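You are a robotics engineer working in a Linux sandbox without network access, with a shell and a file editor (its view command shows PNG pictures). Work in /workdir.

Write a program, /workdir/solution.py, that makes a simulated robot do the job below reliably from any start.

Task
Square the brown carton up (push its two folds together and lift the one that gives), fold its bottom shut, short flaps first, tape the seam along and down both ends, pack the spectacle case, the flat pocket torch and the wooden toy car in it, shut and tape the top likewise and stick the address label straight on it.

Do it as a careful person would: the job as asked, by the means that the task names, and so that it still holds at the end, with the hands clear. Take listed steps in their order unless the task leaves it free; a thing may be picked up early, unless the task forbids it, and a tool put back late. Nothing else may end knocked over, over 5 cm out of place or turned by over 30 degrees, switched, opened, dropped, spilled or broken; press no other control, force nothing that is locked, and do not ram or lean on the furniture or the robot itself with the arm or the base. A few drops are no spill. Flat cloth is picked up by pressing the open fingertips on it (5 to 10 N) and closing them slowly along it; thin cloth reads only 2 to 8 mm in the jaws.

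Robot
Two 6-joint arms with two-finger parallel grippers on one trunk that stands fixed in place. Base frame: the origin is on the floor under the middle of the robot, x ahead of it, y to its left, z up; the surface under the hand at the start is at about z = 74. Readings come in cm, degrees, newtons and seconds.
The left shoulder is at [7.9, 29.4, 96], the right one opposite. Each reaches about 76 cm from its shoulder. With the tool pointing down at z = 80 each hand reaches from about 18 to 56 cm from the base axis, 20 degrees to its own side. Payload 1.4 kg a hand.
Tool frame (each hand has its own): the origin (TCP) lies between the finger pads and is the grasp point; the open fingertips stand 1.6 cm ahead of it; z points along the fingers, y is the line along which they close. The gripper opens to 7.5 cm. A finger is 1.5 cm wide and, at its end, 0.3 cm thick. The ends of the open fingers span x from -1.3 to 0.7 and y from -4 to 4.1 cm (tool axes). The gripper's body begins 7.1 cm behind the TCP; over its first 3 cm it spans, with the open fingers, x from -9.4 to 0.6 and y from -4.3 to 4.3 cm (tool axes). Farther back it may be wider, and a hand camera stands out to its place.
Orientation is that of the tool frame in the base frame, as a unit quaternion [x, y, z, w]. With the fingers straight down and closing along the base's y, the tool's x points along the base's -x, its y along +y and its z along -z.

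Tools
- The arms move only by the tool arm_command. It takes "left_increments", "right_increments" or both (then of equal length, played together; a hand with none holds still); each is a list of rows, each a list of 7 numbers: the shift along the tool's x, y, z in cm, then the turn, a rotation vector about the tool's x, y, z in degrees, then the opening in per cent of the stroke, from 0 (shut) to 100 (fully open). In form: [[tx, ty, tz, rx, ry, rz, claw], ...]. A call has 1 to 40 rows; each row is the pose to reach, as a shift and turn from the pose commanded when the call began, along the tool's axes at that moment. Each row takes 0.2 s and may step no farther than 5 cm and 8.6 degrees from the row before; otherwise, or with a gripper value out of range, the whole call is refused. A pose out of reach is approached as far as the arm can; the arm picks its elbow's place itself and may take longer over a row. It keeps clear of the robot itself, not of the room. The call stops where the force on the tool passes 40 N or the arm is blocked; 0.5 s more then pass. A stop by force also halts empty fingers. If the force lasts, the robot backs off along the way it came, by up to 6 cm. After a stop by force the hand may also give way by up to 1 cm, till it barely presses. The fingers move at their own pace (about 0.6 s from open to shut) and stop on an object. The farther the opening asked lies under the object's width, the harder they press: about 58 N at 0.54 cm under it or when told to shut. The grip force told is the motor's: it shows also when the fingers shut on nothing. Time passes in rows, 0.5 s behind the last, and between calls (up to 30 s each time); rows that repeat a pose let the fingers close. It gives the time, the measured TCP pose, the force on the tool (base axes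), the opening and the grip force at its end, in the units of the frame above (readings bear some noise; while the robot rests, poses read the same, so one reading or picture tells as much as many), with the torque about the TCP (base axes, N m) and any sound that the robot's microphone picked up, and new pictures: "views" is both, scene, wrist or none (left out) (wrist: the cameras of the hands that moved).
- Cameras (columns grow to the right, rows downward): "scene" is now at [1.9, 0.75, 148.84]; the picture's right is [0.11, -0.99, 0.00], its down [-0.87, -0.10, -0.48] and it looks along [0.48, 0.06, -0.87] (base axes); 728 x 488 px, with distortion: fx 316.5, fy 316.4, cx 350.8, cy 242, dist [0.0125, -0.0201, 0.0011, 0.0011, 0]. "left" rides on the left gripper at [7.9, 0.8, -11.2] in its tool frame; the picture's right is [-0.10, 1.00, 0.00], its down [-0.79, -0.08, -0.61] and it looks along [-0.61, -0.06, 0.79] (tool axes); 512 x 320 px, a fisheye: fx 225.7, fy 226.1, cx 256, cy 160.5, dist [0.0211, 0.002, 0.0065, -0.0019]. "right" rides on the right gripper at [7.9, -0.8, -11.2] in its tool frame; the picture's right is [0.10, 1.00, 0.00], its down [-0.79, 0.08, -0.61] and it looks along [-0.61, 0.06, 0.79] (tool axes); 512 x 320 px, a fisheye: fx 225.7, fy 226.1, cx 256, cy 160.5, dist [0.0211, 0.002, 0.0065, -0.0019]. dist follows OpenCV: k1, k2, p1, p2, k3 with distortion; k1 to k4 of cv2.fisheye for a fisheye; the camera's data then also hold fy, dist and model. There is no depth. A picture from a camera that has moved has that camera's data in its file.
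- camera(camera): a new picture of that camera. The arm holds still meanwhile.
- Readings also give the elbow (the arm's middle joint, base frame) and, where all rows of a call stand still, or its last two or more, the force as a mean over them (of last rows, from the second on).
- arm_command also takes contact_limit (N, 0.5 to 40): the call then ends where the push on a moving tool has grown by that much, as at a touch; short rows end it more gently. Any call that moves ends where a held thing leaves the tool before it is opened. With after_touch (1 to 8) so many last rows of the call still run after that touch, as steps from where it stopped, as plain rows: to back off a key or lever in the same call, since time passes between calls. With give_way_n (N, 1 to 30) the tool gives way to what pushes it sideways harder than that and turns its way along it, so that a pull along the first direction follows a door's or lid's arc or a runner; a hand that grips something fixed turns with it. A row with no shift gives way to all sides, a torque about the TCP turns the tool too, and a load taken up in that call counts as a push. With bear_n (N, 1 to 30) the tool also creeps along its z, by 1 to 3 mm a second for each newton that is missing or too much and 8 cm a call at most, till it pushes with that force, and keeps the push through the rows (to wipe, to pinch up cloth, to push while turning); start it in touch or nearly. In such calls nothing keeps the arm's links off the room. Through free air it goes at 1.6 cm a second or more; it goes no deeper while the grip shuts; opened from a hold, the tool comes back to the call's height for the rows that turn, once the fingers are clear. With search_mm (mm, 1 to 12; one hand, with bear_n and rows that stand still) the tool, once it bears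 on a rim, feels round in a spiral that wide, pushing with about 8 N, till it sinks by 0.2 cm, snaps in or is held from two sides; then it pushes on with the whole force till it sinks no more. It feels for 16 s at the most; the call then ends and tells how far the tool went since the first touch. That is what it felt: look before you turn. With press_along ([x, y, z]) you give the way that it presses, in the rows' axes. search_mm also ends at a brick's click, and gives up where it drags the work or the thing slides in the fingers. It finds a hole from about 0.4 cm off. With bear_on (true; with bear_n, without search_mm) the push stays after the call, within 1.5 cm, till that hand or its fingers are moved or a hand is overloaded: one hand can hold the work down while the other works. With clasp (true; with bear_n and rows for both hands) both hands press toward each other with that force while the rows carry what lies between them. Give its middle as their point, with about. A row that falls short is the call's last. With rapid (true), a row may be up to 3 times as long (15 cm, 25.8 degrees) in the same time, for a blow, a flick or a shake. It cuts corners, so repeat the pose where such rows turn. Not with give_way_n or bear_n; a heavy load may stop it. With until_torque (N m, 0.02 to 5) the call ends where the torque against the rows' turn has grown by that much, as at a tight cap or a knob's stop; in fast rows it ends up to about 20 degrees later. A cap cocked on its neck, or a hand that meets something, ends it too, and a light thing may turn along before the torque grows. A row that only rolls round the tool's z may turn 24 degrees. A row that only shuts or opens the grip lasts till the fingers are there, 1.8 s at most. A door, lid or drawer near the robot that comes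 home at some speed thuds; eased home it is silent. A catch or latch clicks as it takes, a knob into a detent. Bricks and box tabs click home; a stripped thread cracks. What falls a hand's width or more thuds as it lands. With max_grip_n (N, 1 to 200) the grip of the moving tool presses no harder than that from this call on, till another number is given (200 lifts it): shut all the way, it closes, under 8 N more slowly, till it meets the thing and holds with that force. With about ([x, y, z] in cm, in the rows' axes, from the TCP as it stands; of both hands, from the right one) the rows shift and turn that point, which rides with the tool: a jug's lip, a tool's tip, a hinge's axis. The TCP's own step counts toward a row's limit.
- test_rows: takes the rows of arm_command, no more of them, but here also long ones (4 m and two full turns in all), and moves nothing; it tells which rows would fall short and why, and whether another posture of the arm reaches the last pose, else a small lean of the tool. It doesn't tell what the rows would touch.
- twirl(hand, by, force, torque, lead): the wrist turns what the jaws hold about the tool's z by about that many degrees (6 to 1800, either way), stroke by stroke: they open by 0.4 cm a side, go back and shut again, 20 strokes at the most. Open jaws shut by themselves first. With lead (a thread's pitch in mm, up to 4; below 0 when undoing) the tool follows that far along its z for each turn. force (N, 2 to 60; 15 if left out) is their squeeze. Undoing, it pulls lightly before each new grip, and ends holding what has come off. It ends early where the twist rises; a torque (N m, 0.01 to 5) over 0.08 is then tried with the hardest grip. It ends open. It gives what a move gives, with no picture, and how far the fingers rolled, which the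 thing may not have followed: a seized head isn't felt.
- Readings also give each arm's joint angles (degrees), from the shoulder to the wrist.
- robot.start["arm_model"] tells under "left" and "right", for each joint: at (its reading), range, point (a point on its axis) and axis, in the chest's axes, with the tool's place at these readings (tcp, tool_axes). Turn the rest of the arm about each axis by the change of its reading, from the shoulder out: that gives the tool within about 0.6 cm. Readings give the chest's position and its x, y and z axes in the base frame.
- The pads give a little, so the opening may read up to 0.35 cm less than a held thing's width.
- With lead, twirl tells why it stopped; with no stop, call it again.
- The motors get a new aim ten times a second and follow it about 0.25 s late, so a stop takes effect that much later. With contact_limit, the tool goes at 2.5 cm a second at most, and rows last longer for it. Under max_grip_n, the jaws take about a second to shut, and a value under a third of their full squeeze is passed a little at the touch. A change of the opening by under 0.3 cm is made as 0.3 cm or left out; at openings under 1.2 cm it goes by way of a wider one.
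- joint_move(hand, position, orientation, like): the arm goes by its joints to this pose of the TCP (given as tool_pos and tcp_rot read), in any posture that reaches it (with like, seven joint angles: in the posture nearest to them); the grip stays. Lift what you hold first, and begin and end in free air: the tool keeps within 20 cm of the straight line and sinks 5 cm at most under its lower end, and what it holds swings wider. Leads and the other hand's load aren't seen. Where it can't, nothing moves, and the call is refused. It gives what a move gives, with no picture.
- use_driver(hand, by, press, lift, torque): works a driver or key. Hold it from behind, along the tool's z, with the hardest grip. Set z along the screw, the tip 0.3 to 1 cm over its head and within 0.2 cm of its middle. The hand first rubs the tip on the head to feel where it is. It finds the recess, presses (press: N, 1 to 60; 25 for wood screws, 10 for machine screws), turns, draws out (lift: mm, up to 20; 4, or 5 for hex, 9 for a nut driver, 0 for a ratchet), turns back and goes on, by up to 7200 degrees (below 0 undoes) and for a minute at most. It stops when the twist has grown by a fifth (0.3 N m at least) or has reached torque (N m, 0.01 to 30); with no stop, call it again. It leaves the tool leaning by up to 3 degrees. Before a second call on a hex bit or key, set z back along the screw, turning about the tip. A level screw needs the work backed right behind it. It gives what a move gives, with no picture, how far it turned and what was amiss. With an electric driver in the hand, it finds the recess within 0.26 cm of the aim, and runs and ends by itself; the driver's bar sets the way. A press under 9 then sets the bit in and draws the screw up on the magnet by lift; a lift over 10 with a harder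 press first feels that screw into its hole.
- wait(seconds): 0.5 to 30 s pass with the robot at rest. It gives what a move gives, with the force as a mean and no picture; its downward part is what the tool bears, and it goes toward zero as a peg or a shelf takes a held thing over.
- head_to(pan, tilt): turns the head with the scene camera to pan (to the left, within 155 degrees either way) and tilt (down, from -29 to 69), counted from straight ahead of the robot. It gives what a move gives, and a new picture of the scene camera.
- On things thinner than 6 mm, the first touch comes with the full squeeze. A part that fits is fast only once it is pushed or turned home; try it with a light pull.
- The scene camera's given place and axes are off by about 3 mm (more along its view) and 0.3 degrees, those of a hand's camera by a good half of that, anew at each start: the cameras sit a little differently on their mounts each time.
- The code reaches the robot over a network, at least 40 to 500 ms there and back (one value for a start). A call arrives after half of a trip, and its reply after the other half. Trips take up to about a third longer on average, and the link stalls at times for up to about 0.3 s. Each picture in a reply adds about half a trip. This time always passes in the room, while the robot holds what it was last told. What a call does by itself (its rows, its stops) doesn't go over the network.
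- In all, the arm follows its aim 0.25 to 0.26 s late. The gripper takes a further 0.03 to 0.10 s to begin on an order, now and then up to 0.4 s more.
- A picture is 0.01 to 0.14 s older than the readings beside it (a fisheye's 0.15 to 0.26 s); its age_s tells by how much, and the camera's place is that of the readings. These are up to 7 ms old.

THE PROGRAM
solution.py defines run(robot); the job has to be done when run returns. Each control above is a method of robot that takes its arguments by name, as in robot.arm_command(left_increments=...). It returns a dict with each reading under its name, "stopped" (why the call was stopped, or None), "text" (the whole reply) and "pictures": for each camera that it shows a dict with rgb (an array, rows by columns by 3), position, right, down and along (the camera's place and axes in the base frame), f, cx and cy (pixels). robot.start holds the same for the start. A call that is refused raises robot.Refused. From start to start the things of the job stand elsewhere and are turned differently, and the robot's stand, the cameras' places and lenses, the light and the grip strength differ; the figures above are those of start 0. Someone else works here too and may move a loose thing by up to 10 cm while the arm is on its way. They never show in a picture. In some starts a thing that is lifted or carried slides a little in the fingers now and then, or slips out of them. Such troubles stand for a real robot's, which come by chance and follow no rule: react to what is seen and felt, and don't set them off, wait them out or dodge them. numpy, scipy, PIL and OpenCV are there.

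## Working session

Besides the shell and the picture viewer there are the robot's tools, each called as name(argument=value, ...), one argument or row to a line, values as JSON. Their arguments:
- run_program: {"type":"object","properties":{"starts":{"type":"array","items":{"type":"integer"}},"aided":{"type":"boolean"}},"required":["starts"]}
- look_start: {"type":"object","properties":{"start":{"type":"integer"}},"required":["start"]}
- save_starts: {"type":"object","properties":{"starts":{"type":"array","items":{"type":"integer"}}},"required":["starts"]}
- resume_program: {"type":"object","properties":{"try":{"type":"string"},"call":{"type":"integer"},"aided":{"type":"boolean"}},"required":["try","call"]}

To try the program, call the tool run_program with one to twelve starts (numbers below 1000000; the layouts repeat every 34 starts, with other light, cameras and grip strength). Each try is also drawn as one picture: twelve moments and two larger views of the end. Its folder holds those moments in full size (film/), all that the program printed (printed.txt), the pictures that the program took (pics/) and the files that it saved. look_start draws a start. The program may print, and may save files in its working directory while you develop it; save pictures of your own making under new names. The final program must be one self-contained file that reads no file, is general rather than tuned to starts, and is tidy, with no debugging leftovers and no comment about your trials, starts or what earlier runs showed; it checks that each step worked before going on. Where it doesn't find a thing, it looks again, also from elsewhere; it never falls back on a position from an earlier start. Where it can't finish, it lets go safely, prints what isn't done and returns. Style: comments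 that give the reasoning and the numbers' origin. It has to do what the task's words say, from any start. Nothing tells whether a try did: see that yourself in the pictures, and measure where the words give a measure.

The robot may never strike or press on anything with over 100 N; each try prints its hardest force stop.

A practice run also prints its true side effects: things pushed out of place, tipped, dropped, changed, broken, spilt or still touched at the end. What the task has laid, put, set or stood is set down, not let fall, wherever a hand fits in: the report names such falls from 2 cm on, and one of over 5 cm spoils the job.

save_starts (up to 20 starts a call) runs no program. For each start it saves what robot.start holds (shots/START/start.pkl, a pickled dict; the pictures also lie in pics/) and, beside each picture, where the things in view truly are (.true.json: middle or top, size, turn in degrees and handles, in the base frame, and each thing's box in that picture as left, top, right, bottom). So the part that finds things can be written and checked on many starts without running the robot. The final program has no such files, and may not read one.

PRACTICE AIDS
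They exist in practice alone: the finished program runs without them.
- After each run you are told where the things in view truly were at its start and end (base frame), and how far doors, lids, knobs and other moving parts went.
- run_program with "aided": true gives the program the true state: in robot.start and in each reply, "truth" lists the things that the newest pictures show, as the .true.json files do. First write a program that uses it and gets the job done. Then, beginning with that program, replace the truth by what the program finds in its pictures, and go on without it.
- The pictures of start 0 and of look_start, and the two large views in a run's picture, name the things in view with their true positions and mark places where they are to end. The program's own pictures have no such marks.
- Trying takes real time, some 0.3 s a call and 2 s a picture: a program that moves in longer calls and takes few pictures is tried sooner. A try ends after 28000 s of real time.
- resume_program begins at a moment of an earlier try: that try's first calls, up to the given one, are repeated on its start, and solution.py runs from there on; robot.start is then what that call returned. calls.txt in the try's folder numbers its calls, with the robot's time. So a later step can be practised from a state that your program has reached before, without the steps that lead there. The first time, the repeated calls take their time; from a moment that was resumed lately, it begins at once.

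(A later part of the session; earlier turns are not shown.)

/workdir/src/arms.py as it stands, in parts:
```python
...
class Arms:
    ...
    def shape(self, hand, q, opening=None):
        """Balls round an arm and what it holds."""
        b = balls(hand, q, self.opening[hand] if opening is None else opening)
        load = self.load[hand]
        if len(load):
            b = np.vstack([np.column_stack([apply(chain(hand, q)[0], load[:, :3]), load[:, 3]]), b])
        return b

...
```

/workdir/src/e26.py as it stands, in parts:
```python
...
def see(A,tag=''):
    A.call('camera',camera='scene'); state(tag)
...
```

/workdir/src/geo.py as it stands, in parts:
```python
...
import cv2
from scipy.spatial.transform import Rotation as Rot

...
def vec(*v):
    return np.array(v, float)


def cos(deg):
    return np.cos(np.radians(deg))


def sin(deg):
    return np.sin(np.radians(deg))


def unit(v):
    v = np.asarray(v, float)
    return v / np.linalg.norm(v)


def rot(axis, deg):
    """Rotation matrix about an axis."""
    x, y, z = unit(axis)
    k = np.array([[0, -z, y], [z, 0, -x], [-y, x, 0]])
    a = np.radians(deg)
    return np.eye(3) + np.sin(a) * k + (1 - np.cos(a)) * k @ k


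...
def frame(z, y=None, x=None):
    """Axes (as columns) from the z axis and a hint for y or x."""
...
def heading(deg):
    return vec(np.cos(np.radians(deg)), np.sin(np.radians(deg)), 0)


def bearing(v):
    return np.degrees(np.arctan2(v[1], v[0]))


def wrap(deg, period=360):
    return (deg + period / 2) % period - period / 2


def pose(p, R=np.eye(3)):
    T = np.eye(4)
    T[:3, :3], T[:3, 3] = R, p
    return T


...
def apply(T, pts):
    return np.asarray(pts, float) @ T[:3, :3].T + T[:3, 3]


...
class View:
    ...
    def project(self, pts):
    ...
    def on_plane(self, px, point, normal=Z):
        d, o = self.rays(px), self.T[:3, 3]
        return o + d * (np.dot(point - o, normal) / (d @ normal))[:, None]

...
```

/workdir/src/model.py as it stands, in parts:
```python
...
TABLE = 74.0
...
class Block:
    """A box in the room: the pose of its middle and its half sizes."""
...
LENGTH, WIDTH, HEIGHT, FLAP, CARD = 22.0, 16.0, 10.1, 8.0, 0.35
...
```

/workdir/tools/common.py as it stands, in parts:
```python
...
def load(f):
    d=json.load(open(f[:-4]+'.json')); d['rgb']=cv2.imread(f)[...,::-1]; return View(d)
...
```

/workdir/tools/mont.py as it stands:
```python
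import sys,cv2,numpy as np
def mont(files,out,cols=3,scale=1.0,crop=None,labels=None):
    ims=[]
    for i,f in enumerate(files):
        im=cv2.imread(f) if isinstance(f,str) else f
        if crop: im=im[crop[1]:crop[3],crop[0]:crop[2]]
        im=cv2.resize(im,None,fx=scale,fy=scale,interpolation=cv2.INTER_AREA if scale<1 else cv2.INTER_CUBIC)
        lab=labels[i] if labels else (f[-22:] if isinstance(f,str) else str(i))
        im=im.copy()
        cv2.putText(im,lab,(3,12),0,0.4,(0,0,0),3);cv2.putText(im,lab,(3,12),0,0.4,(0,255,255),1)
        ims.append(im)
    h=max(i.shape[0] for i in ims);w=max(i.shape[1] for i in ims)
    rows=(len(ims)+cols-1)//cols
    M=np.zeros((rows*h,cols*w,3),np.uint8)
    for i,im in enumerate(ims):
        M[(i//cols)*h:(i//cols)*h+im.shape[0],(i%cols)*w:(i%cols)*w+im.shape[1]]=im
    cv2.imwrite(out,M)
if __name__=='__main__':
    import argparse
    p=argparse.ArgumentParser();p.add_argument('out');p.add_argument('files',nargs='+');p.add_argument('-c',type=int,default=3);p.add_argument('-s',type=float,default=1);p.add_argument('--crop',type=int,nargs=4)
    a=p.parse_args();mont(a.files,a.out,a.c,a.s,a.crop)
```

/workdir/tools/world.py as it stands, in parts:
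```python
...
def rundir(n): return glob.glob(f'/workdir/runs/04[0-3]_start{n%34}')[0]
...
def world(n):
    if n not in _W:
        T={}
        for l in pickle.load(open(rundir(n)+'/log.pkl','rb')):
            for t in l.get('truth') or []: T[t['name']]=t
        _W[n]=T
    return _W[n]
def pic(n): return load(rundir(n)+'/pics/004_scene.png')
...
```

View /workdir/view/w0.png

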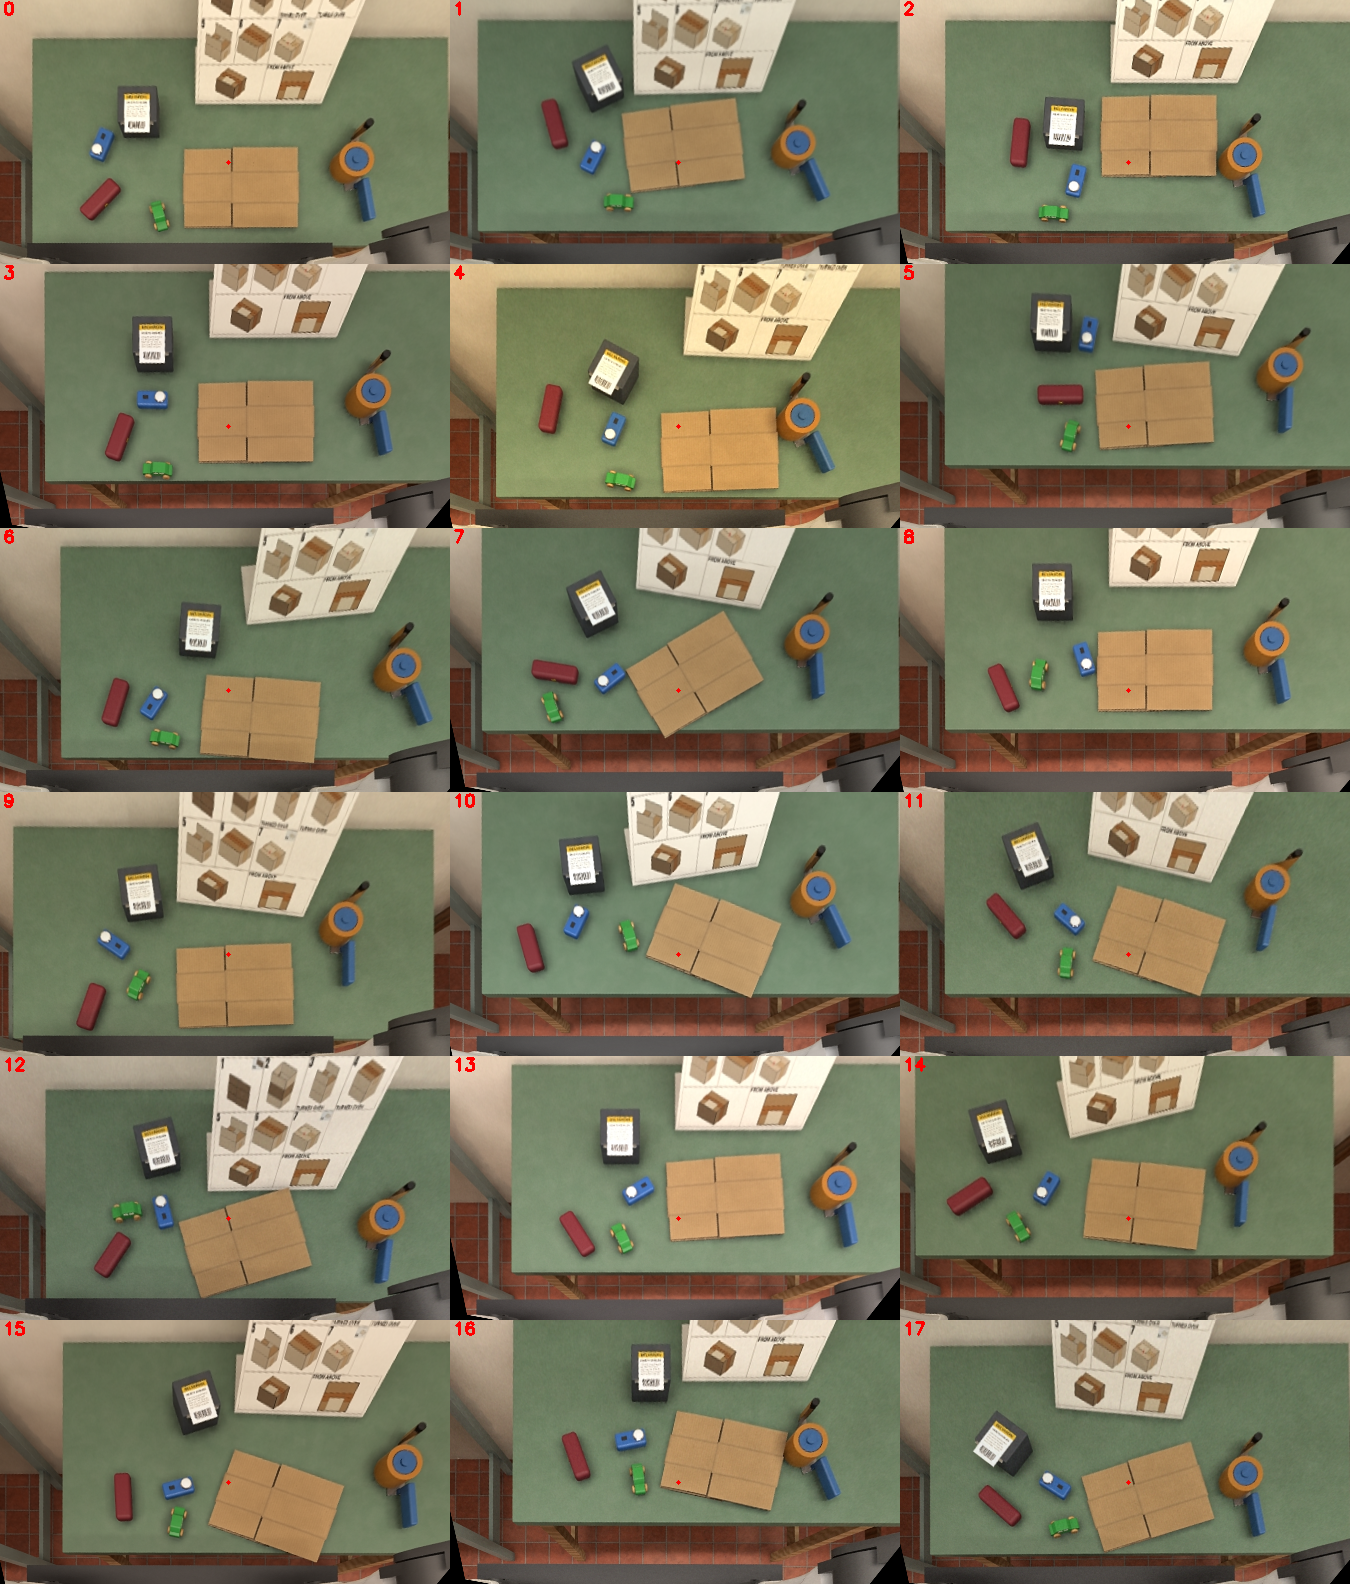

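View /workdir/view/w1.png

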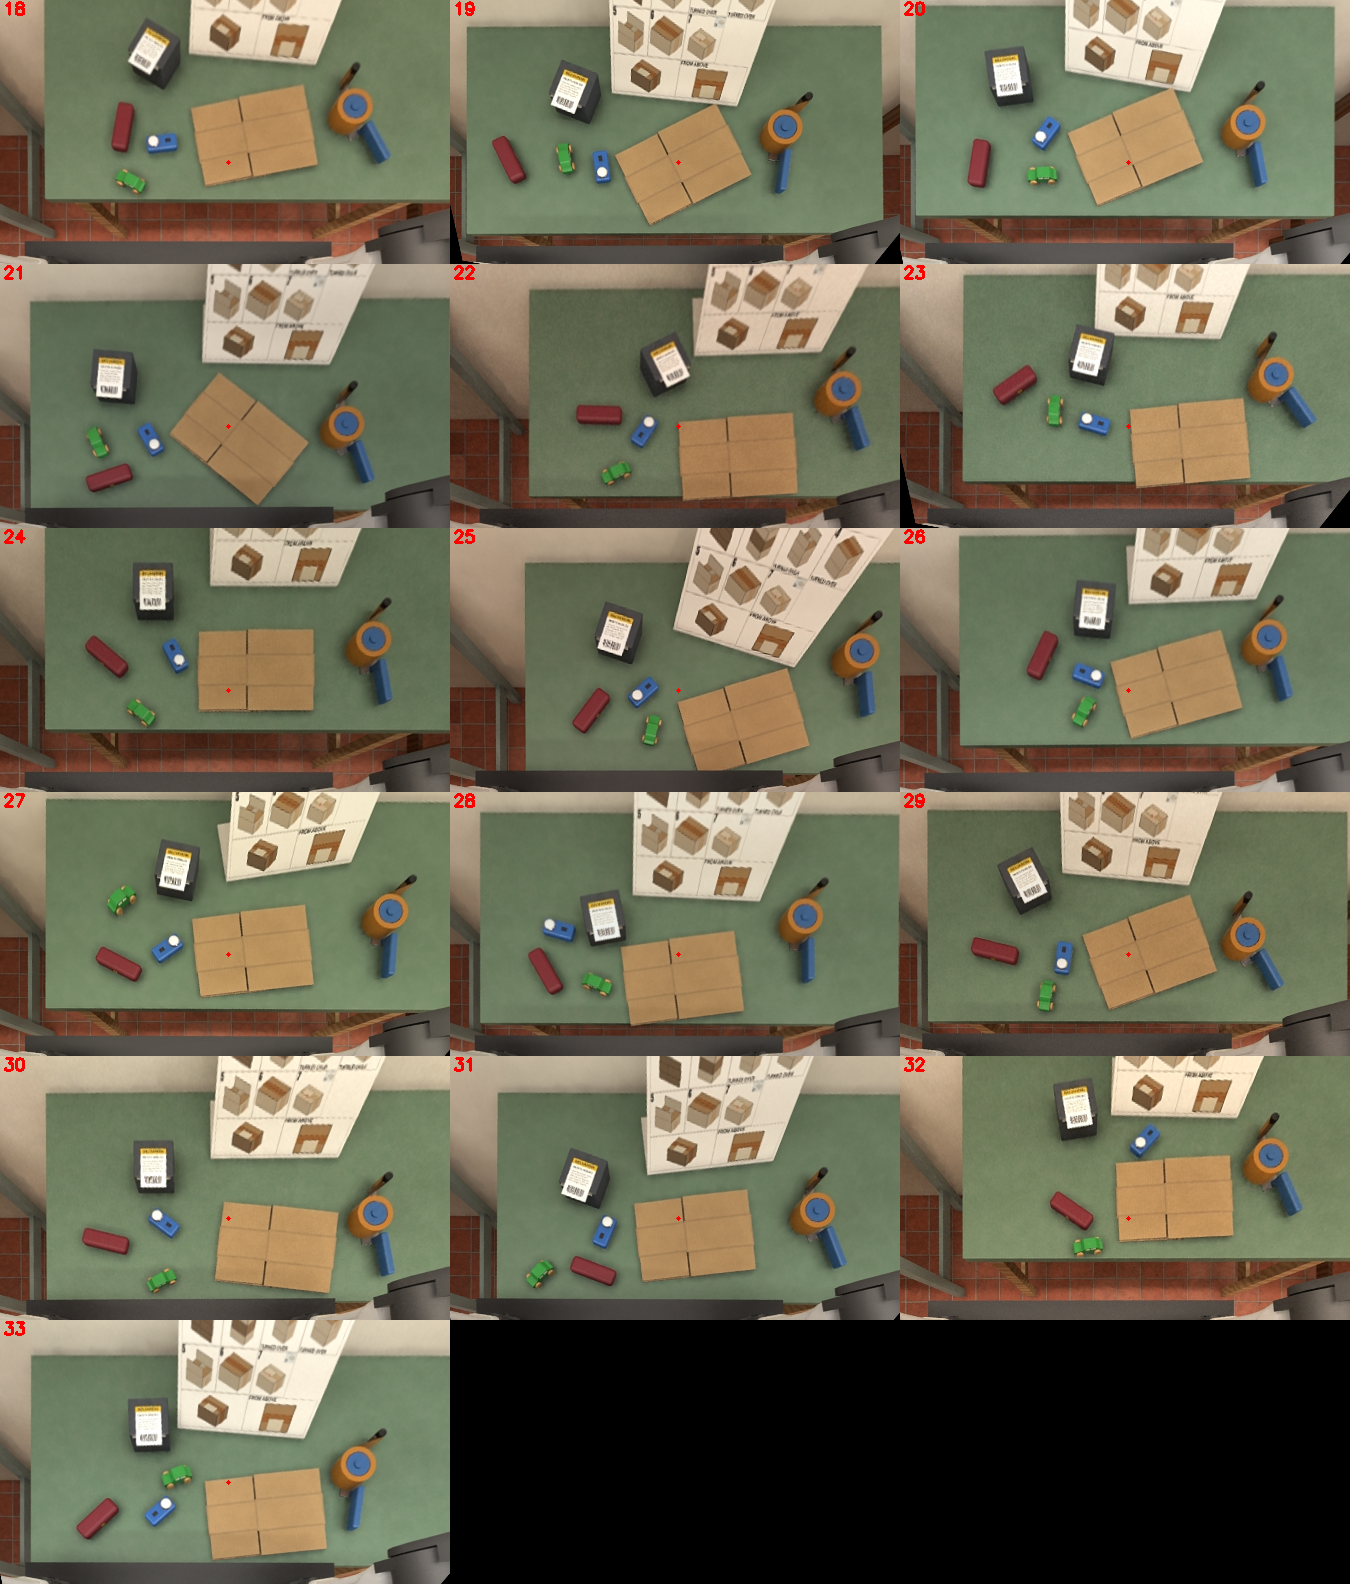

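```bash
cd /workdir; cat > tools/_a.py <<'E'
from world import *
rows={}
for n in range(34):
    V=pic(n); W=world(n); im=cv2.GaussianBlur(V.rgb,(0,0),.8).astype(float)+4
    g=np.array([[x,y,74] for x in np.arange(36,72,2.) for y in np.arange(-50,40,2.)])
    px=V.project(g).round().astype(int); c=im[px[:,1],px[:,0]]; L=np.log(c)
    f=np.column_stack([L[:,0]-L[:,1],L[:,2]-L[:,1],L[:,1]])
    d=(np.abs(f[:,None,:2]-f[None,:,:2]).max(-1)<.04).sum(1); m=np.abs(f[:,:2]-f[d.argmax(),:2]).max(1)<.06
    ref=np.median(f[m],0); rows.setdefault('table_abs',[]).append(ref); rows.setdefault('table',[]).extend(f[m]-ref)
    def add(k,pts):
        px=V.project(np.array(pts)).round().astype(int); L=np.log(im[px[:,1],px[:,0]]); rows.setdefault(k,[]).extend(np.column_stack([L[:,0]-L[:,1],L[:,2]-L[:,1],L[:,1]])-ref)
    def top(k,uv,z,name=None):
        if k in W: t=W[k]; add(name or k,[vec(*t['centre'][:2],z)+u*heading(t['yaw'])+v*heading(t['yaw']+90) for u,v in uv])
    top('spectacle case',[(u,0) for u in(-4,0,4)],77.3); top('flat pocket torch',[(-4,1.5),(-4,-1.5),(0,1.6)],76.8); top('wooden toy car',[(u,0) for u in(-3,0,3)],77)
    top('brown carton',[(u,v) for u in(-5,10,20) for v in(-9,0,9)],75); top('label feeder',[(0,5),(4.7,2),(-4.7,2)],81); top('address label',[(3.2,0),(-3.2,0),(0,-5.2)],81.5)
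    top('blue tape gun',[(3.7+4.5*cos(a),.75+4.5*sin(a)) for a in(0,90,180,270)],79.5,'roll'); top('blue tape gun',[(u,-1.8) for u in(-6,-9,-12)],78,'handle'); top('carton leaflet',[(u,-9) for u in(-18,18)],75.5)
for k,v in rows.items(): print(k.ljust(18),*[np.percentile(np.array(v)[:,i],[1,10,50,90,99]) for i in range(3)])
for k in('spectacle case','flat pocket torch','wooden toy car','label feeder','address label','blue tape gun'): print(world(0)[k])
E
./py tools/_a.py; ./py - <<'E'
from world import *
ims=[]
for n in (0,4,17,28):
    V=pic(n); W=world(n); row=[]
    for k in('spectacle case','flat pocket torch','wooden toy car','address label','blue tape gun'):
        if k not in W: row.append(np.zeros((280,280,3),np.uint8)); continue
        p=V.project(vec(*W[k]['centre'])).astype(int); r=70 if 'gun' in k else 35
        row.append(cv2.resize(V.rgb[p[1]-r:p[1]+r,p[0]-r:p[0]+r,::-1],(280,280),interpolation=cv2.INTER_CUBIC))
    ims.append(np.hstack(row))
cv2.imwrite('view/m.png',np.vstack(ims[:3]))
E
```

```text
table_abs          [-0.16 -0.16 -0.13 -0.1  -0.08] [-0.37 -0.28 -0.26 -0.22 -0.21] [4.71 4.74 4.84 4.94 4.98]
table              [-0.02 -0.01  0.    0.01  0.05] [-0.03 -0.01  0.    0.01  0.04] [-0.41 -0.13  0.    0.06  0.1 ]
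spectacle case     [0.9  0.96 1.01 1.05 1.08] [0.27 0.28 0.29 0.31 0.32] [-0.93 -0.9  -0.82 -0.73 -0.68]
flat pocket torch  [-0.4  -0.36 -0.28 -0.09 -0.01] [0.09 0.32 0.65 0.7  0.71] [-0.25 -0.2  -0.14 -0.05  0.03]
wooden toy car     [-0.8  -0.7  -0.64 -0.55 -0.43] [-0.63 -0.58 -0.53 -0.46 -0.33] [0.02 0.14 0.2  0.26 0.31]
brown carton       [0.37 0.37 0.38 0.39 0.39] [-0.17 -0.16 -0.15 -0.14 -0.13] [0.06 0.09 0.13 0.16 0.18]
label feeder       [0.05 0.13 0.14 0.21 0.29] [-0.16  0.07  0.22  0.24  0.26] [-0.51 -0.49 -0.44 -0.32 -0.05]
address label      [0.09 0.12 0.15 0.17 0.18] [0.14 0.17 0.2  0.24 0.29] [-0.68  0.42  0.61  0.69  0.74]
roll               [0.34 0.39 0.54 0.57 0.58] [-0.58 -0.55 -0.44 -0.25  0.09] [-0.24 -0.08 -0.01  0.01  0.05]
handle             [-0.26 -0.25 -0.22 -0.17 -0.16] [0.53 0.54 0.56 0.58 0.58] [-0.27 -0.21 -0.13 -0.08 -0.06]
carton leaflet     [0.19 0.19 0.2  0.21 0.21] [0.13 0.13 0.14 0.14 0.14] [0.42 0.44 0.46 0.52 0.53]
{'name': 'spectacle case', 'centre': [32.8, 26.2, 75.7], 'size': [14.8, 5.2, 3.4], 'yaw': -44.0, 'tilt': 0, 'foot_top_z': [74.0, 77.4]}
{'name': 'flat pocket torch', 'centre': [51.1, 25.9, 75.5], 'size': [10.0, 5.0, 3.0], 'yaw': 157.0, 'tilt': 0, 'foot_top_z': [74.0, 77.0]}
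{'name': 'wooden toy car', 'centre': [27.4, 6.9, 75.9], 'size': [9.6, 4.9, 3.8], 'yaw': -165.0, 'tilt': 0, 'foot_top_z': [74.0, 77.8]}
{'name': 'label feeder', 'centre': [59.1, 13.0, 77.7], 'size': [12.0, 11.8, 7.5], 'yaw': -90.0, 'tilt': 0, 'foot_top_z': [74.0, 81.5]}
{'name': 'address label', 'centre': [56.5, 13.0, 81.5], 'size': [7.6, 11.4, 0.0], 'yaw': -90.0, 'tilt': 0, 'foot_top_z': [81.4, 81.6]}
{'name': 'blue tape gun', 'centre': [40.4, -56.6, 76.9], 'size': [30.7, 12.5, 5.8], 'yaw': 10.0, 'tilt': 0, 'foot_top_z': [74.0, 79.8], 'handles': [[31.5, -59.9, 76.9]]}
```

View /workdir/view/m.png

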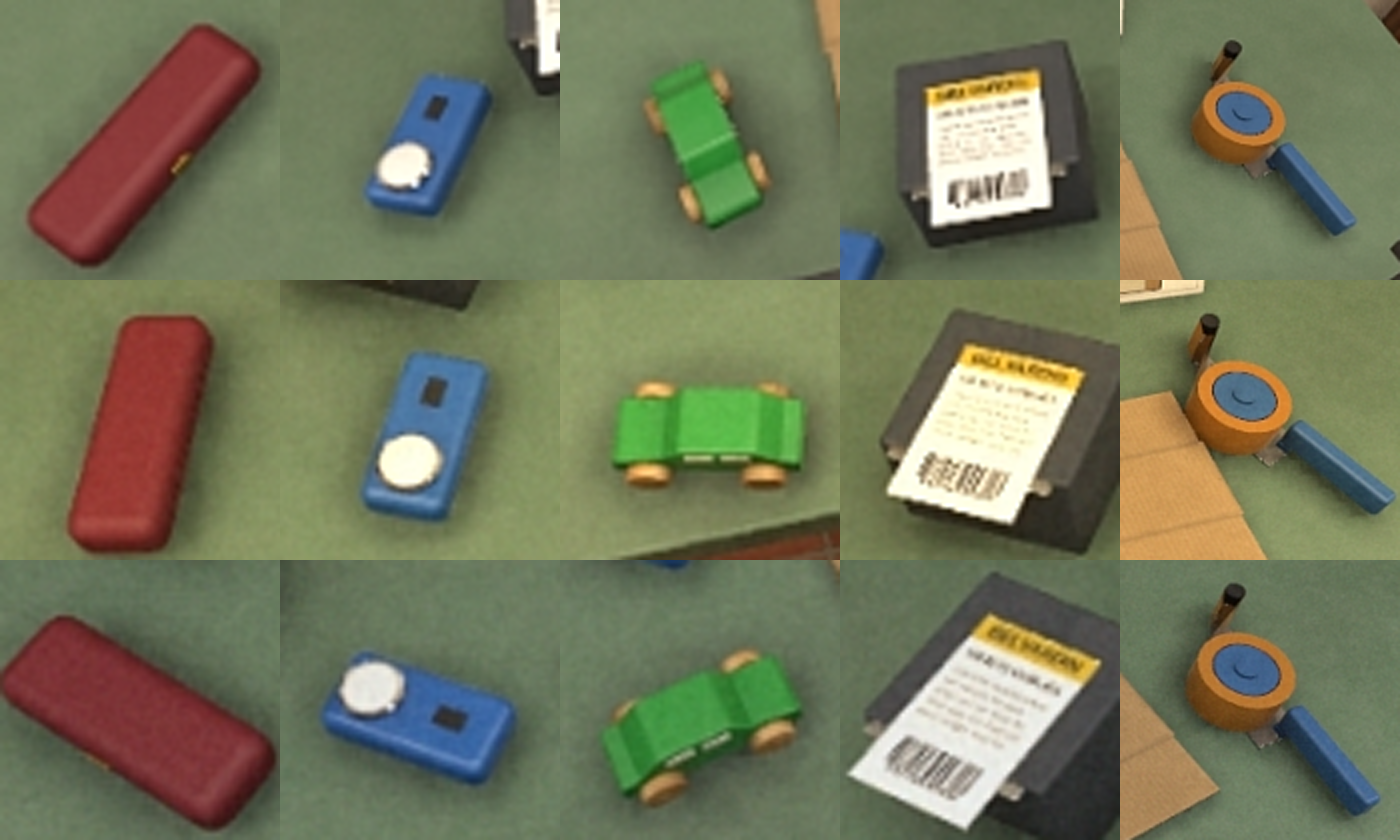

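```bash
cd /workdir; ./py - <<'E'
from world import *
import matplotlib
E
cat > tools/_a.py <<'E'
from world import *
P={'table':(0,0),'card':(.40,-.16),'card2':(.55,-.2),'red':(.98,.28),'blue':(-.22,.55),'lime':(-.6,-.5),'orange':(.6,-.5),'grey':(.17,.17),'floor':(.72,.02)}
C=np.array([(60,90,60),(255,200,120),(200,150,60),(255,0,0),(0,0,255),(0,255,0),(255,120,0),(150,150,150),(120,40,40)],np.uint8)
def tint(V):
    L=np.log(cv2.GaussianBlur(V.rgb,(0,0),.8).astype(np.float32)+4); f=np.dstack([L[...,0]-L[...,1],L[...,2]-L[...,1],L[...,1]])
    g=(f[...,0]>-.35)&(f[...,0]<-.04)&(f[...,1]>-.5)&(f[...,1]<-.1); return f-np.median(f[g],0)
fs=[sorted(glob.glob(f'/workdir/runs/{r}*/pics/*scene.png'))[k] for r,k in(('016',-2),('024',-2),('029',3),('038',-3),('041_start4',1))]+[sorted(glob.glob('/workdir/runs/038*/pics/*right.png'))[-1]]
out=[]
for f in fs:
    V=load(f); t=tint(V); lab=np.linalg.norm(t[:,:,None,:2]-np.array(list(P.values())),axis=-1).argmin(-1); print(f)
    s=np.s_[90:400,180:620] if 'scene' in f else np.s_[5:315,36:476]
    out.append(np.hstack([V.rgb[s],C[lab][s]])[...,::-1])
cv2.imwrite('view/m.png',np.vstack([np.hstack(out[i:i+2]) for i in(0,2,4)]))
E
./py tools/_a.py
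```

```text
Traceback (most recent call last):
  File "<stdin>", line 2, in <module>
ModuleNotFoundError: No module named 'matplotlib'
Traceback (most recent call last):
  File "/workdir/tools/_a.py", line 7, in <module>
    fs=[sorted(glob.glob(f'/workdir/runs/{r}*/pics/*scene.png'))[k] for r,k in(('016',-2),('024',-2),('029',3),('038',-3),('041_start4',1))]+[sorted(glob.glob('/workdir/runs/038*/pics/*right.png'))[-1]]
                                                                                                                                              ~~~~~~~~~~~~~~~~~~~~~~~~~~~~~~~~~~~~~~~~~~~~~~~~~~~~~~~^^^^
IndexError: list index out of range
```

View /workdir/view/m.png

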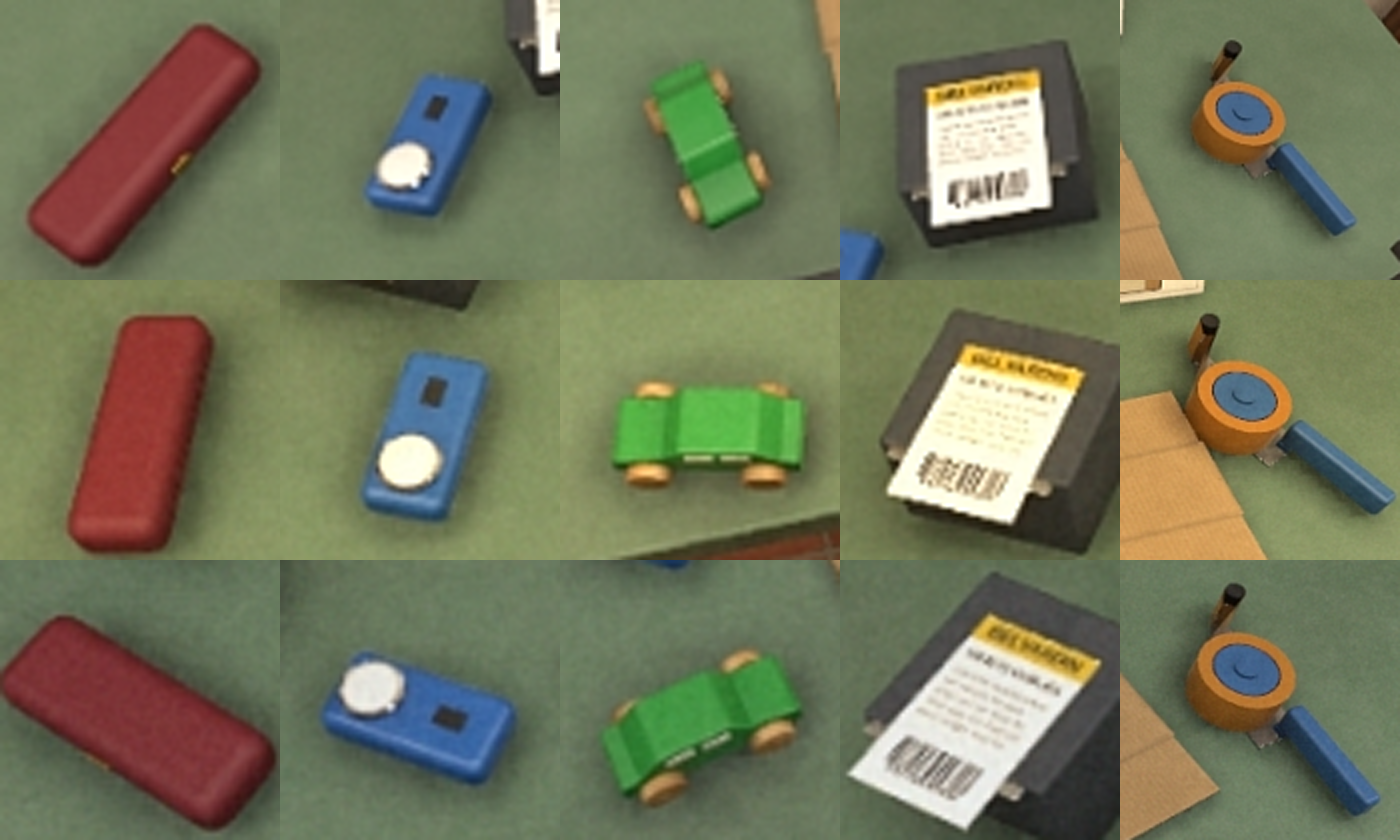

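```bash
cd /workdir; for r in runs/0[0-3]*; do echo -n "$(basename $r | cut -c1-3):$(ls $r/pics/*scene.png 2>/dev/null| wc -l)/$(ls $r/pics/*right.png 2>/dev/null| wc -l) "; done; echo; sed -i "s#^fs=.*#S=lambda r,c='scene':sorted(glob.glob(f'/workdir/runs/{r}*/pics/*{c}.png'))\nfs=[S(r)[len(S(r))*k//10] for r,k in(('016',7),('024',7),('029',6),('037',7),('041_start4',4))]+[S('03[2-8]','right')[-2]]#" tools/_a.py; ./py tools/_a.py
```

```text
002:1/1 004:4/7 005:2/9 006:5/8 007:15/3 008:13/3 009:20/4 010:26/5 011:32/6 012:16/6 013:21/6 014:2/1 015:13/1 016:9/0 017:9/0 018:10/0 019:10/0 020:9/0 021:7/0 022:7/0 023:9/0 024:8/0 025:5/0 026:8/0 027:8/0 028:10/0 029:21/0 030:4/0 031:6/2 032:7/5 033:3/0 034:1/0 035:3/0 036:4/0 037:7/0 038:6/0 039:9/0 
/workdir/runs/016_start0/pics/039_scene.png
/workdir/runs/024_start0/pics/106_scene.png
/workdir/runs/029_start0/pics/145_scene.png
/workdir/runs/037_start0/pics/223_scene.png
/workdir/runs/041_start4/pics/004_scene.png
/workdir/runs/032_start0/pics/186_right.png
```

View /workdir/view/m.png

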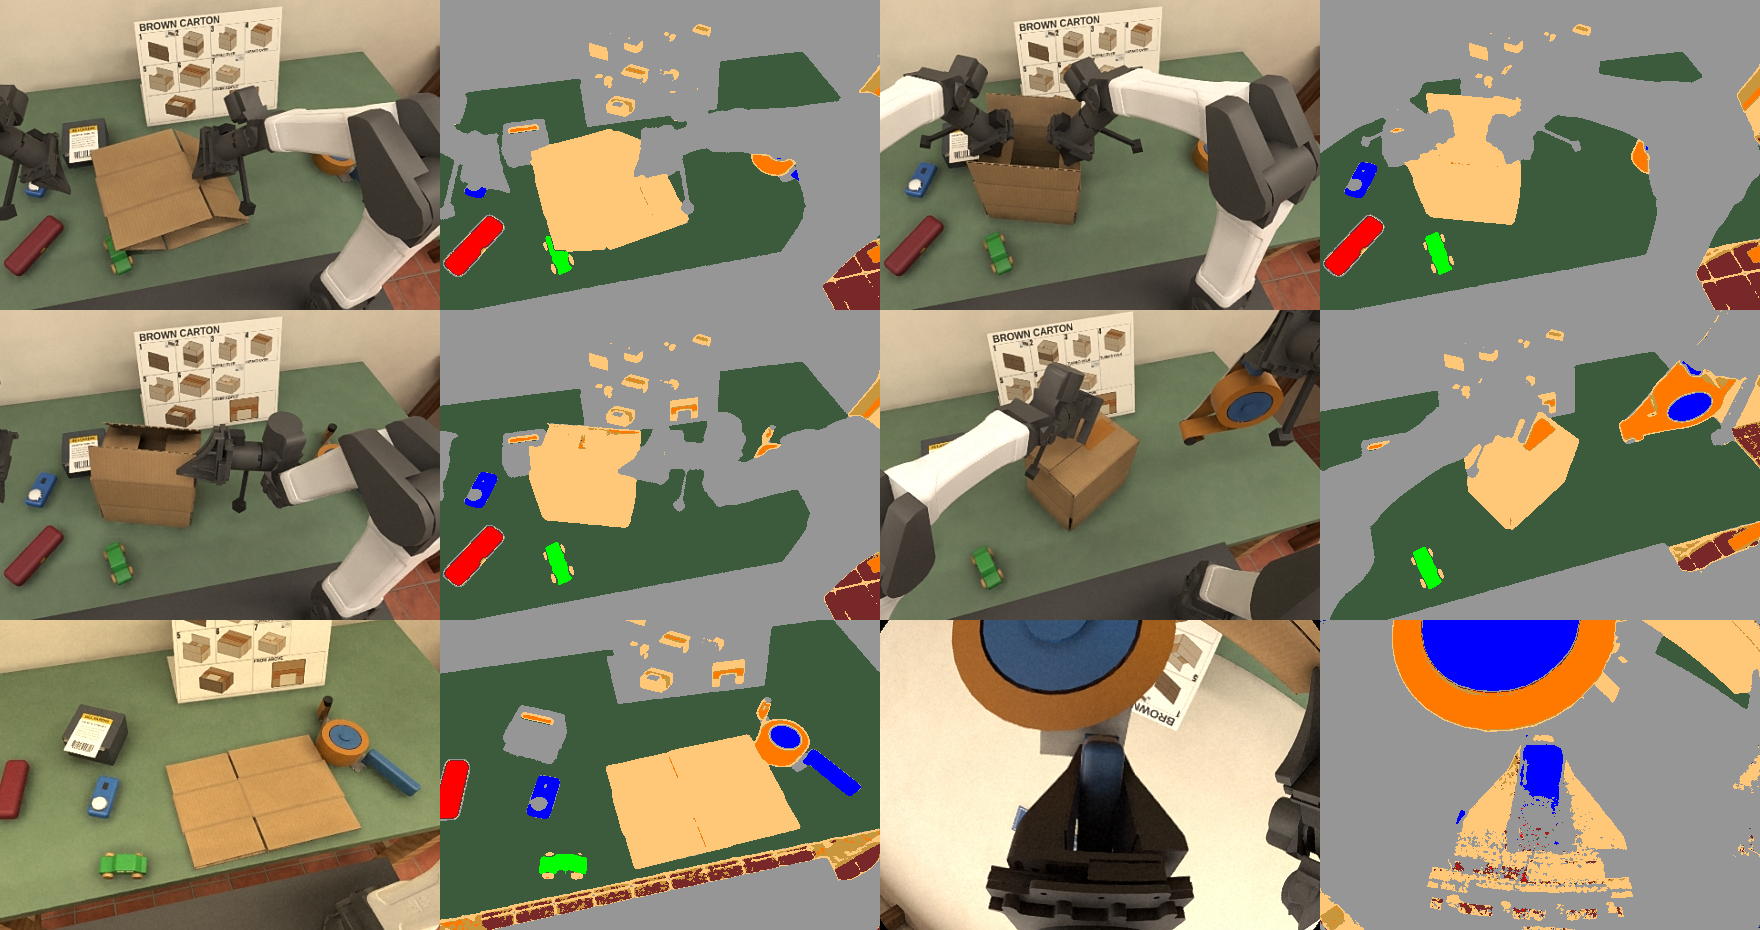

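```bash
cd /workdir; cat > src/see.py <<'E'


# ---------------------------------------------------------------- seeing
# Colours as log(red / green) and log(blue / green), less those of the table. That cancels the
# light and the camera's cast: what is left varies by about 0.03.
TINTS = {"table": (0, 0), "card": (0.4, -0.16), "tape": (0.6, -0.5), "red": (0.98, 0.28), "blue": (-0.22, 0.55),
         "lime": (-0.6, -0.5), "grey": (0.17, 0.17), "floor": (0.7, 0)}


def log_colours(rgb):
    c = np.log(cv2.GaussianBlur(rgb, (0, 0), 0.8).astype(np.float32) + 4)
    return np.dstack([c[..., 0] - c[..., 1], c[..., 2] - c[..., 1], c[..., 1]])


def table_colour(rgb):
    """The colour of the dull green table, or None if hardly any of it shows."""
    c = log_colours(rgb)
    green = (np.abs(c[..., 0] + 0.18) < 0.15) & (np.abs(c[..., 1] + 0.3) < 0.2)
    return np.median(c[green], 0) if green.mean() > 0.03 else None


def corners(block):
    return apply(block.T, np.array(list(itertools.product((-1, 1), repeat=3))) * block.half)


def prism(T, outline, low, high):
    """The points of an outline in the xy plane of T, at two heights."""
    return apply(T, [[x, y, z] for x, y in outline for z in (low, high)])


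def oblong(length, width, round_by=0.0):
    return [(i * (length / 2 - a), j * (width / 2 - b)) for i in (-1, 1) for j in (-1, 1)
            for a, b in ((round_by, 0), (0, round_by))]


def circle(x, y, radius):
    return [(x + radius * cos(a), y + radius * sin(a)) for a in range(0, 360, 20)]


def lying(x, y, yaw):
    return pose([x, y, TABLE], rot(Z, yaw))


def grown(mask, by):
    return cv2.dilate(mask.astype(np.uint8), cv2.getStructuringElement(cv2.MORPH_ELLIPSE, (2 * by + 1,) * 2)) > 0


class Sight(View):
    """A view whose pixels are sorted by colour. Things are found by fitting their outlines to these."""

    def __init__(self, pic, table):
        super().__init__(pic)
        c = log_colours(self.rgb) - table
        self.light = c[..., 2]
        self.kinds = np.argmin([np.hypot(c[..., 0] - a, c[..., 1] - b) for a, b in TINTS.values()], 0)
        # The fingers are so dark that their tint means nothing.
        self.kinds[self.light < -2.0] = list(TINTS).index("grey")

    def mask(self, *names):
        return np.isin(self.kinds, [list(TINTS).index(name) for name in names])

    def draw(self, solids, window=None, zoom=1):
        """The silhouette of convex solids, each given by its points, within a window (x, y, width, height)."""
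        x, y, w, h = window or (0, 0, *self.kinds.shape[::-1])
        canvas = np.zeros((h * zoom, w * zoom), np.uint8)
        px = ((self.project(np.vstack(solids)) - (x, y) + 0.5) * zoom - 0.5) * 16
        for part in np.split(px.round().astype(np.int32), np.cumsum([len(s) for s in solids])[:-1]):
            cv2.fillConvexPoly(canvas, cv2.convexHull(part), 1, shift=4)
        return canvas

    def behind(self, spheres, margin=1.5):
        """The pixels that these balls may cover."""
        cube = np.array([unit(d) for d in itertools.product((-1, 0, 1), repeat=3) if any(d)])
        ahead = [b for b in spheres if (b[:3] - self.T[:3, 3]) @ self.T[:3, 2] > b[3] + margin]
        return self.draw([b[:3] + (b[3] + margin) * cube for b in ahead]) > 0 if ahead else self.kinds < 0

    def blobs(self, mask, z, least):
        """The middles, on the level z, of the three largest patches that cover at least so many square cm."""
        _, _, stats, middles = cv2.connectedComponentsWithStats(mask.astype(np.uint8))
        found = []
        for i in 1 + np.argsort(-stats[1:, 4])[:3]:
            p = self.on_plane(middles[i], z * Z)[0]
            if stats[i, 4] * (np.linalg.norm(p - self.T[:3, 3]) / self.K[0, 0]) ** 2 > least:
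                found.append(p)
        return found

    def fit(self, score, solids, starts, spread):
        """The parameters whose silhouette gathers the most score (1 for the thing, -1 against it, 0 unknown).

        The search begins at the best of the starts; what the picture leaves open stays there. Also gives
        the shares of the silhouette that speak for it and against it.
        """
        score, spread = score.astype(np.float32), np.asarray(spread, float)
        start = np.asarray(max(starts, key=lambda p: score[self.draw(solids(*p)) > 0].sum()), float)
        window = cv2.boundingRect(grown(self.draw(solids(*start)), 25).astype(np.uint8))
        x, y, w, h = window
        if not w:
            return start, 0.0, 1.0
        zoom = 3 if w * h < 12000 else 2
        fine = cv2.resize(score[y:y + h, x:x + w], None, fx=zoom, fy=zoom)

        def loss(p):
            inside = self.draw(solids(*p), window, zoom)
            return 5 * np.sum(((p - start) / spread) ** 2) - cv2.mean(fine, inside)[0] * cv2.countNonZero(inside) / zoom**2

        best = start
        for size in (1, -0.5, 0.25):
            simplex = np.vstack([best, best + np.diag(spread * size)])
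            options = dict(initial_simplex=simplex, xatol=0.05, fatol=0.5, maxfev=70 * len(start))
            best = minimize(loss, best, method="Nelder-Mead", options=options).x
        inside = fine[self.draw(solids(*best), window, zoom) > 0]
        return (best, np.mean(inside > 0.5), np.mean(inside < -0.5)) if len(inside) else (start, 0.0, 1.0)

    def search(self, score, solids, seeds, yaws, least):
        """The pose on the table of a thing whose solids(pose) lie round one of the seeds, or None."""
        for p in seeds:
            found, share, against = self.fit(score, lambda *place: solids(lying(*place)),
                                             [(p[0], p[1], yaw) for yaw in yaws], (2, 2, 12))
            if share > least and against < 0.12:
                return lying(*found)
        return None

    def table(self):
        """The table top as a mask in the picture and as an outline in the base frame."""
        solid = cv2.morphologyEx(self.mask("table").astype(np.uint8), cv2.MORPH_OPEN, np.ones((7, 7)))
        hull = cv2.convexHull(cv2.findNonZero(solid))
        outline = cv2.convexHull(self.on_plane(hull[:, 0], TABLE * Z)[:, :2].astype(np.float32))
        return cv2.fillConvexPoly(np.zeros_like(solid), hull, 1) > 0, outline


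# The things to pack: colour and size.
GOODS = {"spectacle case": ("red", (14.8, 5.2, 3.4)), "wooden toy car": ("lime", (9.6, 4.9, 3.8)),
         "flat pocket torch": ("blue", (10.0, 5.0, 3.0))}


def good_solids(name, T):
    length, width, height = GOODS[name][1]
    if name == "wooden toy car":  # a low body between the wheels, with a cabin on it
        return [prism(T, oblong(length, 3.9), 0.7, 2.4), prism(T, oblong(4.6, 3.6), 2.4, height)]
    return [prism(T, oblong(length, width, 0.7), 0.4, height - 0.4)]


def find_good(sight, name, allowed):
    own = sight.mask(GOODS[name][0]) & allowed
    seeds = sight.blobs(own, TABLE + 2, 12)
    return sight.search(own * 1.0 - sight.mask("table", "card"), partial(good_solids, name), seeds, range(0, 180, 15), 0.45)


# The tape gun's frame has its origin in the roller, x from the handle toward the roller, y to the side
# of the roll, and z along the roller. Sizes from the pictures.
ROLLER, ROLL, ROLL_RADIUS, HANDLE_Y, GUN_HALF = 1.2, vec(-10.45, 5.75, 0), 5.3, 3.2, 2.9


def gun_solids(G):
    handle = [(x - 23.05, y + HANDLE_Y) for x, y in oblong(13.1, 2.2)]
    return [prism(G, circle(*ROLL[:2], ROLL_RADIUS), -2.45, 2.45), prism(G, handle, -1.6, 1.6)]


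def gun_blocks(G):
    return [Block(G @ pose([-8, 5, 0]), (18, 12.5, 5.8)), Block(G @ pose([-23, HANDLE_Y, 0]), (13, 2.4, 3.4))]


def find_gun(sight, allowed):
    own = sight.mask("tape", "blue") & allowed
    from_roll = pose(GUN_HALF * Z - ROLL)
    seeds = sight.blobs(sight.mask("tape") & allowed, TABLE + 4, 25)
    T = sight.search(own * 1.0 - sight.mask("table"), lambda T: gun_solids(T @ from_roll), seeds, range(0, 360, 10), 0.6)
    return None if T is None else T @ from_roll


def find_flat_carton(sight, allowed):
    """The middle of the flat carton, with x along its walls toward the robot's right."""
    own = sight.mask("card") & allowed
    outline = oblong(LENGTH + WIDTH, HEIGHT + 2 * FLAP - 0.3)
    return sight.search(own * 1.0 - sight.mask("table"), lambda T: [prism(T, outline, 0.1, 1.1)],
                        sight.blobs(own, TABLE + 1, 600), range(-170, -9, 10), 0.85)


# The label, with x toward its yellow head, lies on top of its feeder and juts out at the other end.
LABEL, FEEDER = (11.4, 7.6), (11.8, 12.0, 7.5)


def feeder_block(label):
    return Block(label @ pose([2.6, 0, -FEEDER[2] / 2]), FEEDER)


def find_label(sight, allowed):
    z = TABLE + FEEDER[2]
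    white = sight.mask("grey") & (sight.light > 0.15) & allowed
    head = sight.mask("tape") & grown(white, 6)
    # Closing the mask fills the print in.
    own = ~grown(~grown(white | head, 3), 3)
    for p in sight.blobs(head, z, 2):
        def solids(T):
            return [prism(T @ pose([-4.7, 0, 0]), oblong(*LABEL), FEEDER[2], FEEDER[2])]
        T = sight.search(own * 2.0 - 1, solids, [p], range(0, 360, 10), 0.85)
        if T is not None:
            return T @ pose([-4.7, 0, FEEDER[2]])
    return None


# The leaflet stands like a roof; its x axis points away from the robot.
LEAFLET = (19.3, 42.0, 26.5)


def leaflet_solids(T):
    depth, width, height = LEAFLET
    return [apply(T, [[x, y, z] for y in (-width / 2, width / 2) for x, z in ((-depth / 2, 0), (depth / 2, 0), (0, height))])]


def leaflet_blocks(T):
    depth, width, height = LEAFLET
    slope = vec(depth / 2, 0, height)
    sides = [pose([-s * depth / 4, 0, height / 2], frame(slope * vec(s, 1, 1), y=Y)) for s in (1, -1)]
    return [Block(T @ side, (0.6, width, np.linalg.norm(slope))) for side in sides]


def find_leaflet(sight, allowed):
    own = (sight.mask("grey") & (sight.light > 0.1) | sight.mask("card", "tape")) & allowed
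    seeds = sight.blobs(own, TABLE + 3, 150)
    return sight.search(own * 1.0 - sight.mask("table"), leaflet_solids, seeds, range(-40, 41, 10), 0.1)
E
sed -i 's/^from scipy.spatial.transform import Rotation as Rot/from scipy.optimize import minimize\nfrom scipy.spatial.transform import Rotation as Rot/' src/geo.py
cat >> tools/common.py <<'E'
exec(open('/workdir/src/see.py').read())
def sight(f,table=None):
    d=json.load(open(f[:-4]+'.json')); d['rgb']=np.ascontiguousarray(cv2.imread(f)[...,::-1]); return Sight(d,table_colour(d['rgb']) if table is None else table)
def outline(S,solids,im,col=(255,0,255)):
    cs,_=cv2.findContours(S.draw(solids,None,im.shape[0]//S.rgb.shape[0]),cv2.RETR_LIST,cv2.CHAIN_APPROX_NONE); cv2.drawContours(im,cs,-1,col,1)
E
cat > tools/_a.py <<'E'
from world import *
import time
out={}; ims=[]; E={}
for n in range(34):
    t0=time.time(); S=sight(rundir(n)+'/pics/004_scene.png'); W=world(n); top,ol=S.table(); R={'outline':ol}
    al=grown(top,3); sol=[]
    def take(k,T,solids):
        global al
        R[k]=T
        if T is None: print(n,'no',k); return
        sol.extend(solids(T)); al=al&~grown(S.draw(solids(T)),3)
    take('brown carton',find_flat_carton(S,al),lambda T:[prism(T,oblong(38,26),0,1)])
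    take('blue tape gun',find_gun(S,al),gun_solids)
    for k in GOODS: take(k,find_good(S,k,al),partial(good_solids,k))
    take('carton leaflet',find_leaflet(S,al),leaflet_solids)
    take('address label',find_label(S,al),lambda T:[prism(T,oblong(*LABEL),0,0)])
    for k,T in R.items():
        if k in W and T is not None:
            p=T[:3,3]; y=bearing(T[:3,0]); t=W[k]; per=180
            if k=='brown carton': p=apply(T,[-8,0,0])
            if 'gun' in k: p=apply(T,[-14.15,5,0]); per=360
            if 'label' in k or 'leaflet' in k: y-=90; per=360
            E.setdefault(k,[]).append([*(p-t['centre'])[:2],wrap(y-t['yaw'],per)])
    out[n]=R; im=S.rgb[...,::-1].copy(); outline(S,sol,im); ims.append(im[20:420,60:700])
print(time.time()-t0)
for k,e in E.items(): e=np.array(e); print(k.ljust(18),len(e),e.mean(0),e.std(0),np.abs(e).max(0))
pickle.dump(out,open('/workdir/view/found.pkl','wb'))
cv2.imwrite('view/m.png',np.vstack([np.hstack([ims[i] for i in r]) for r in((1,12),(22,32))]))
E
./py tools/_a.py
```

```text
0 no wooden toy car
1 no wooden toy car
2 no wooden toy car
3 no wooden toy car
4 no wooden toy car
5 no wooden toy car
6 no wooden toy car
7 no wooden toy car
8 no wooden toy car
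9 no wooden toy car
10 no wooden toy car
11 no wooden toy car
12 no wooden toy car
13 no wooden toy car
14 no wooden toy car
15 no wooden toy car
16 no wooden toy car
17 no wooden toy car
18 no wooden toy car
19 no wooden toy car
20 no wooden toy car
21 no wooden toy car
22 no wooden toy car
23 no wooden toy car
24 no wooden toy car
25 no wooden toy car
26 no wooden toy car
27 no wooden toy car
28 no wooden toy car
29 no wooden toy car
30 no wooden toy car
31 no wooden toy car
32 no wooden toy car
33 no wooden toy car
0.4724006652832031
brown carton       31 [-0.11  0.02  0.66] [0.4  0.34 0.45] [0.81 0.95 1.37]
blue tape gun      10 [0.26 0.08 0.7 ] [0.43 0.38 0.57] [0.84 0.73 1.57]
spectacle case     34 [0.07 0.11 0.06] [0.45 0.37 0.47] [0.97 0.95 1.18]
flat pocket torch  34 [-0.1   0.07 -0.25] [0.43 0.33 0.75] [0.92 0.8  1.75]
address label      34 [ 0.    0.11 -0.09] [0.53 0.35 0.38] [1.06 0.79 0.8 ]
carton leaflet     4 [0.92 0.15 0.14] [0.17 0.38 0.15] [1.16 0.7  0.3 ]
```

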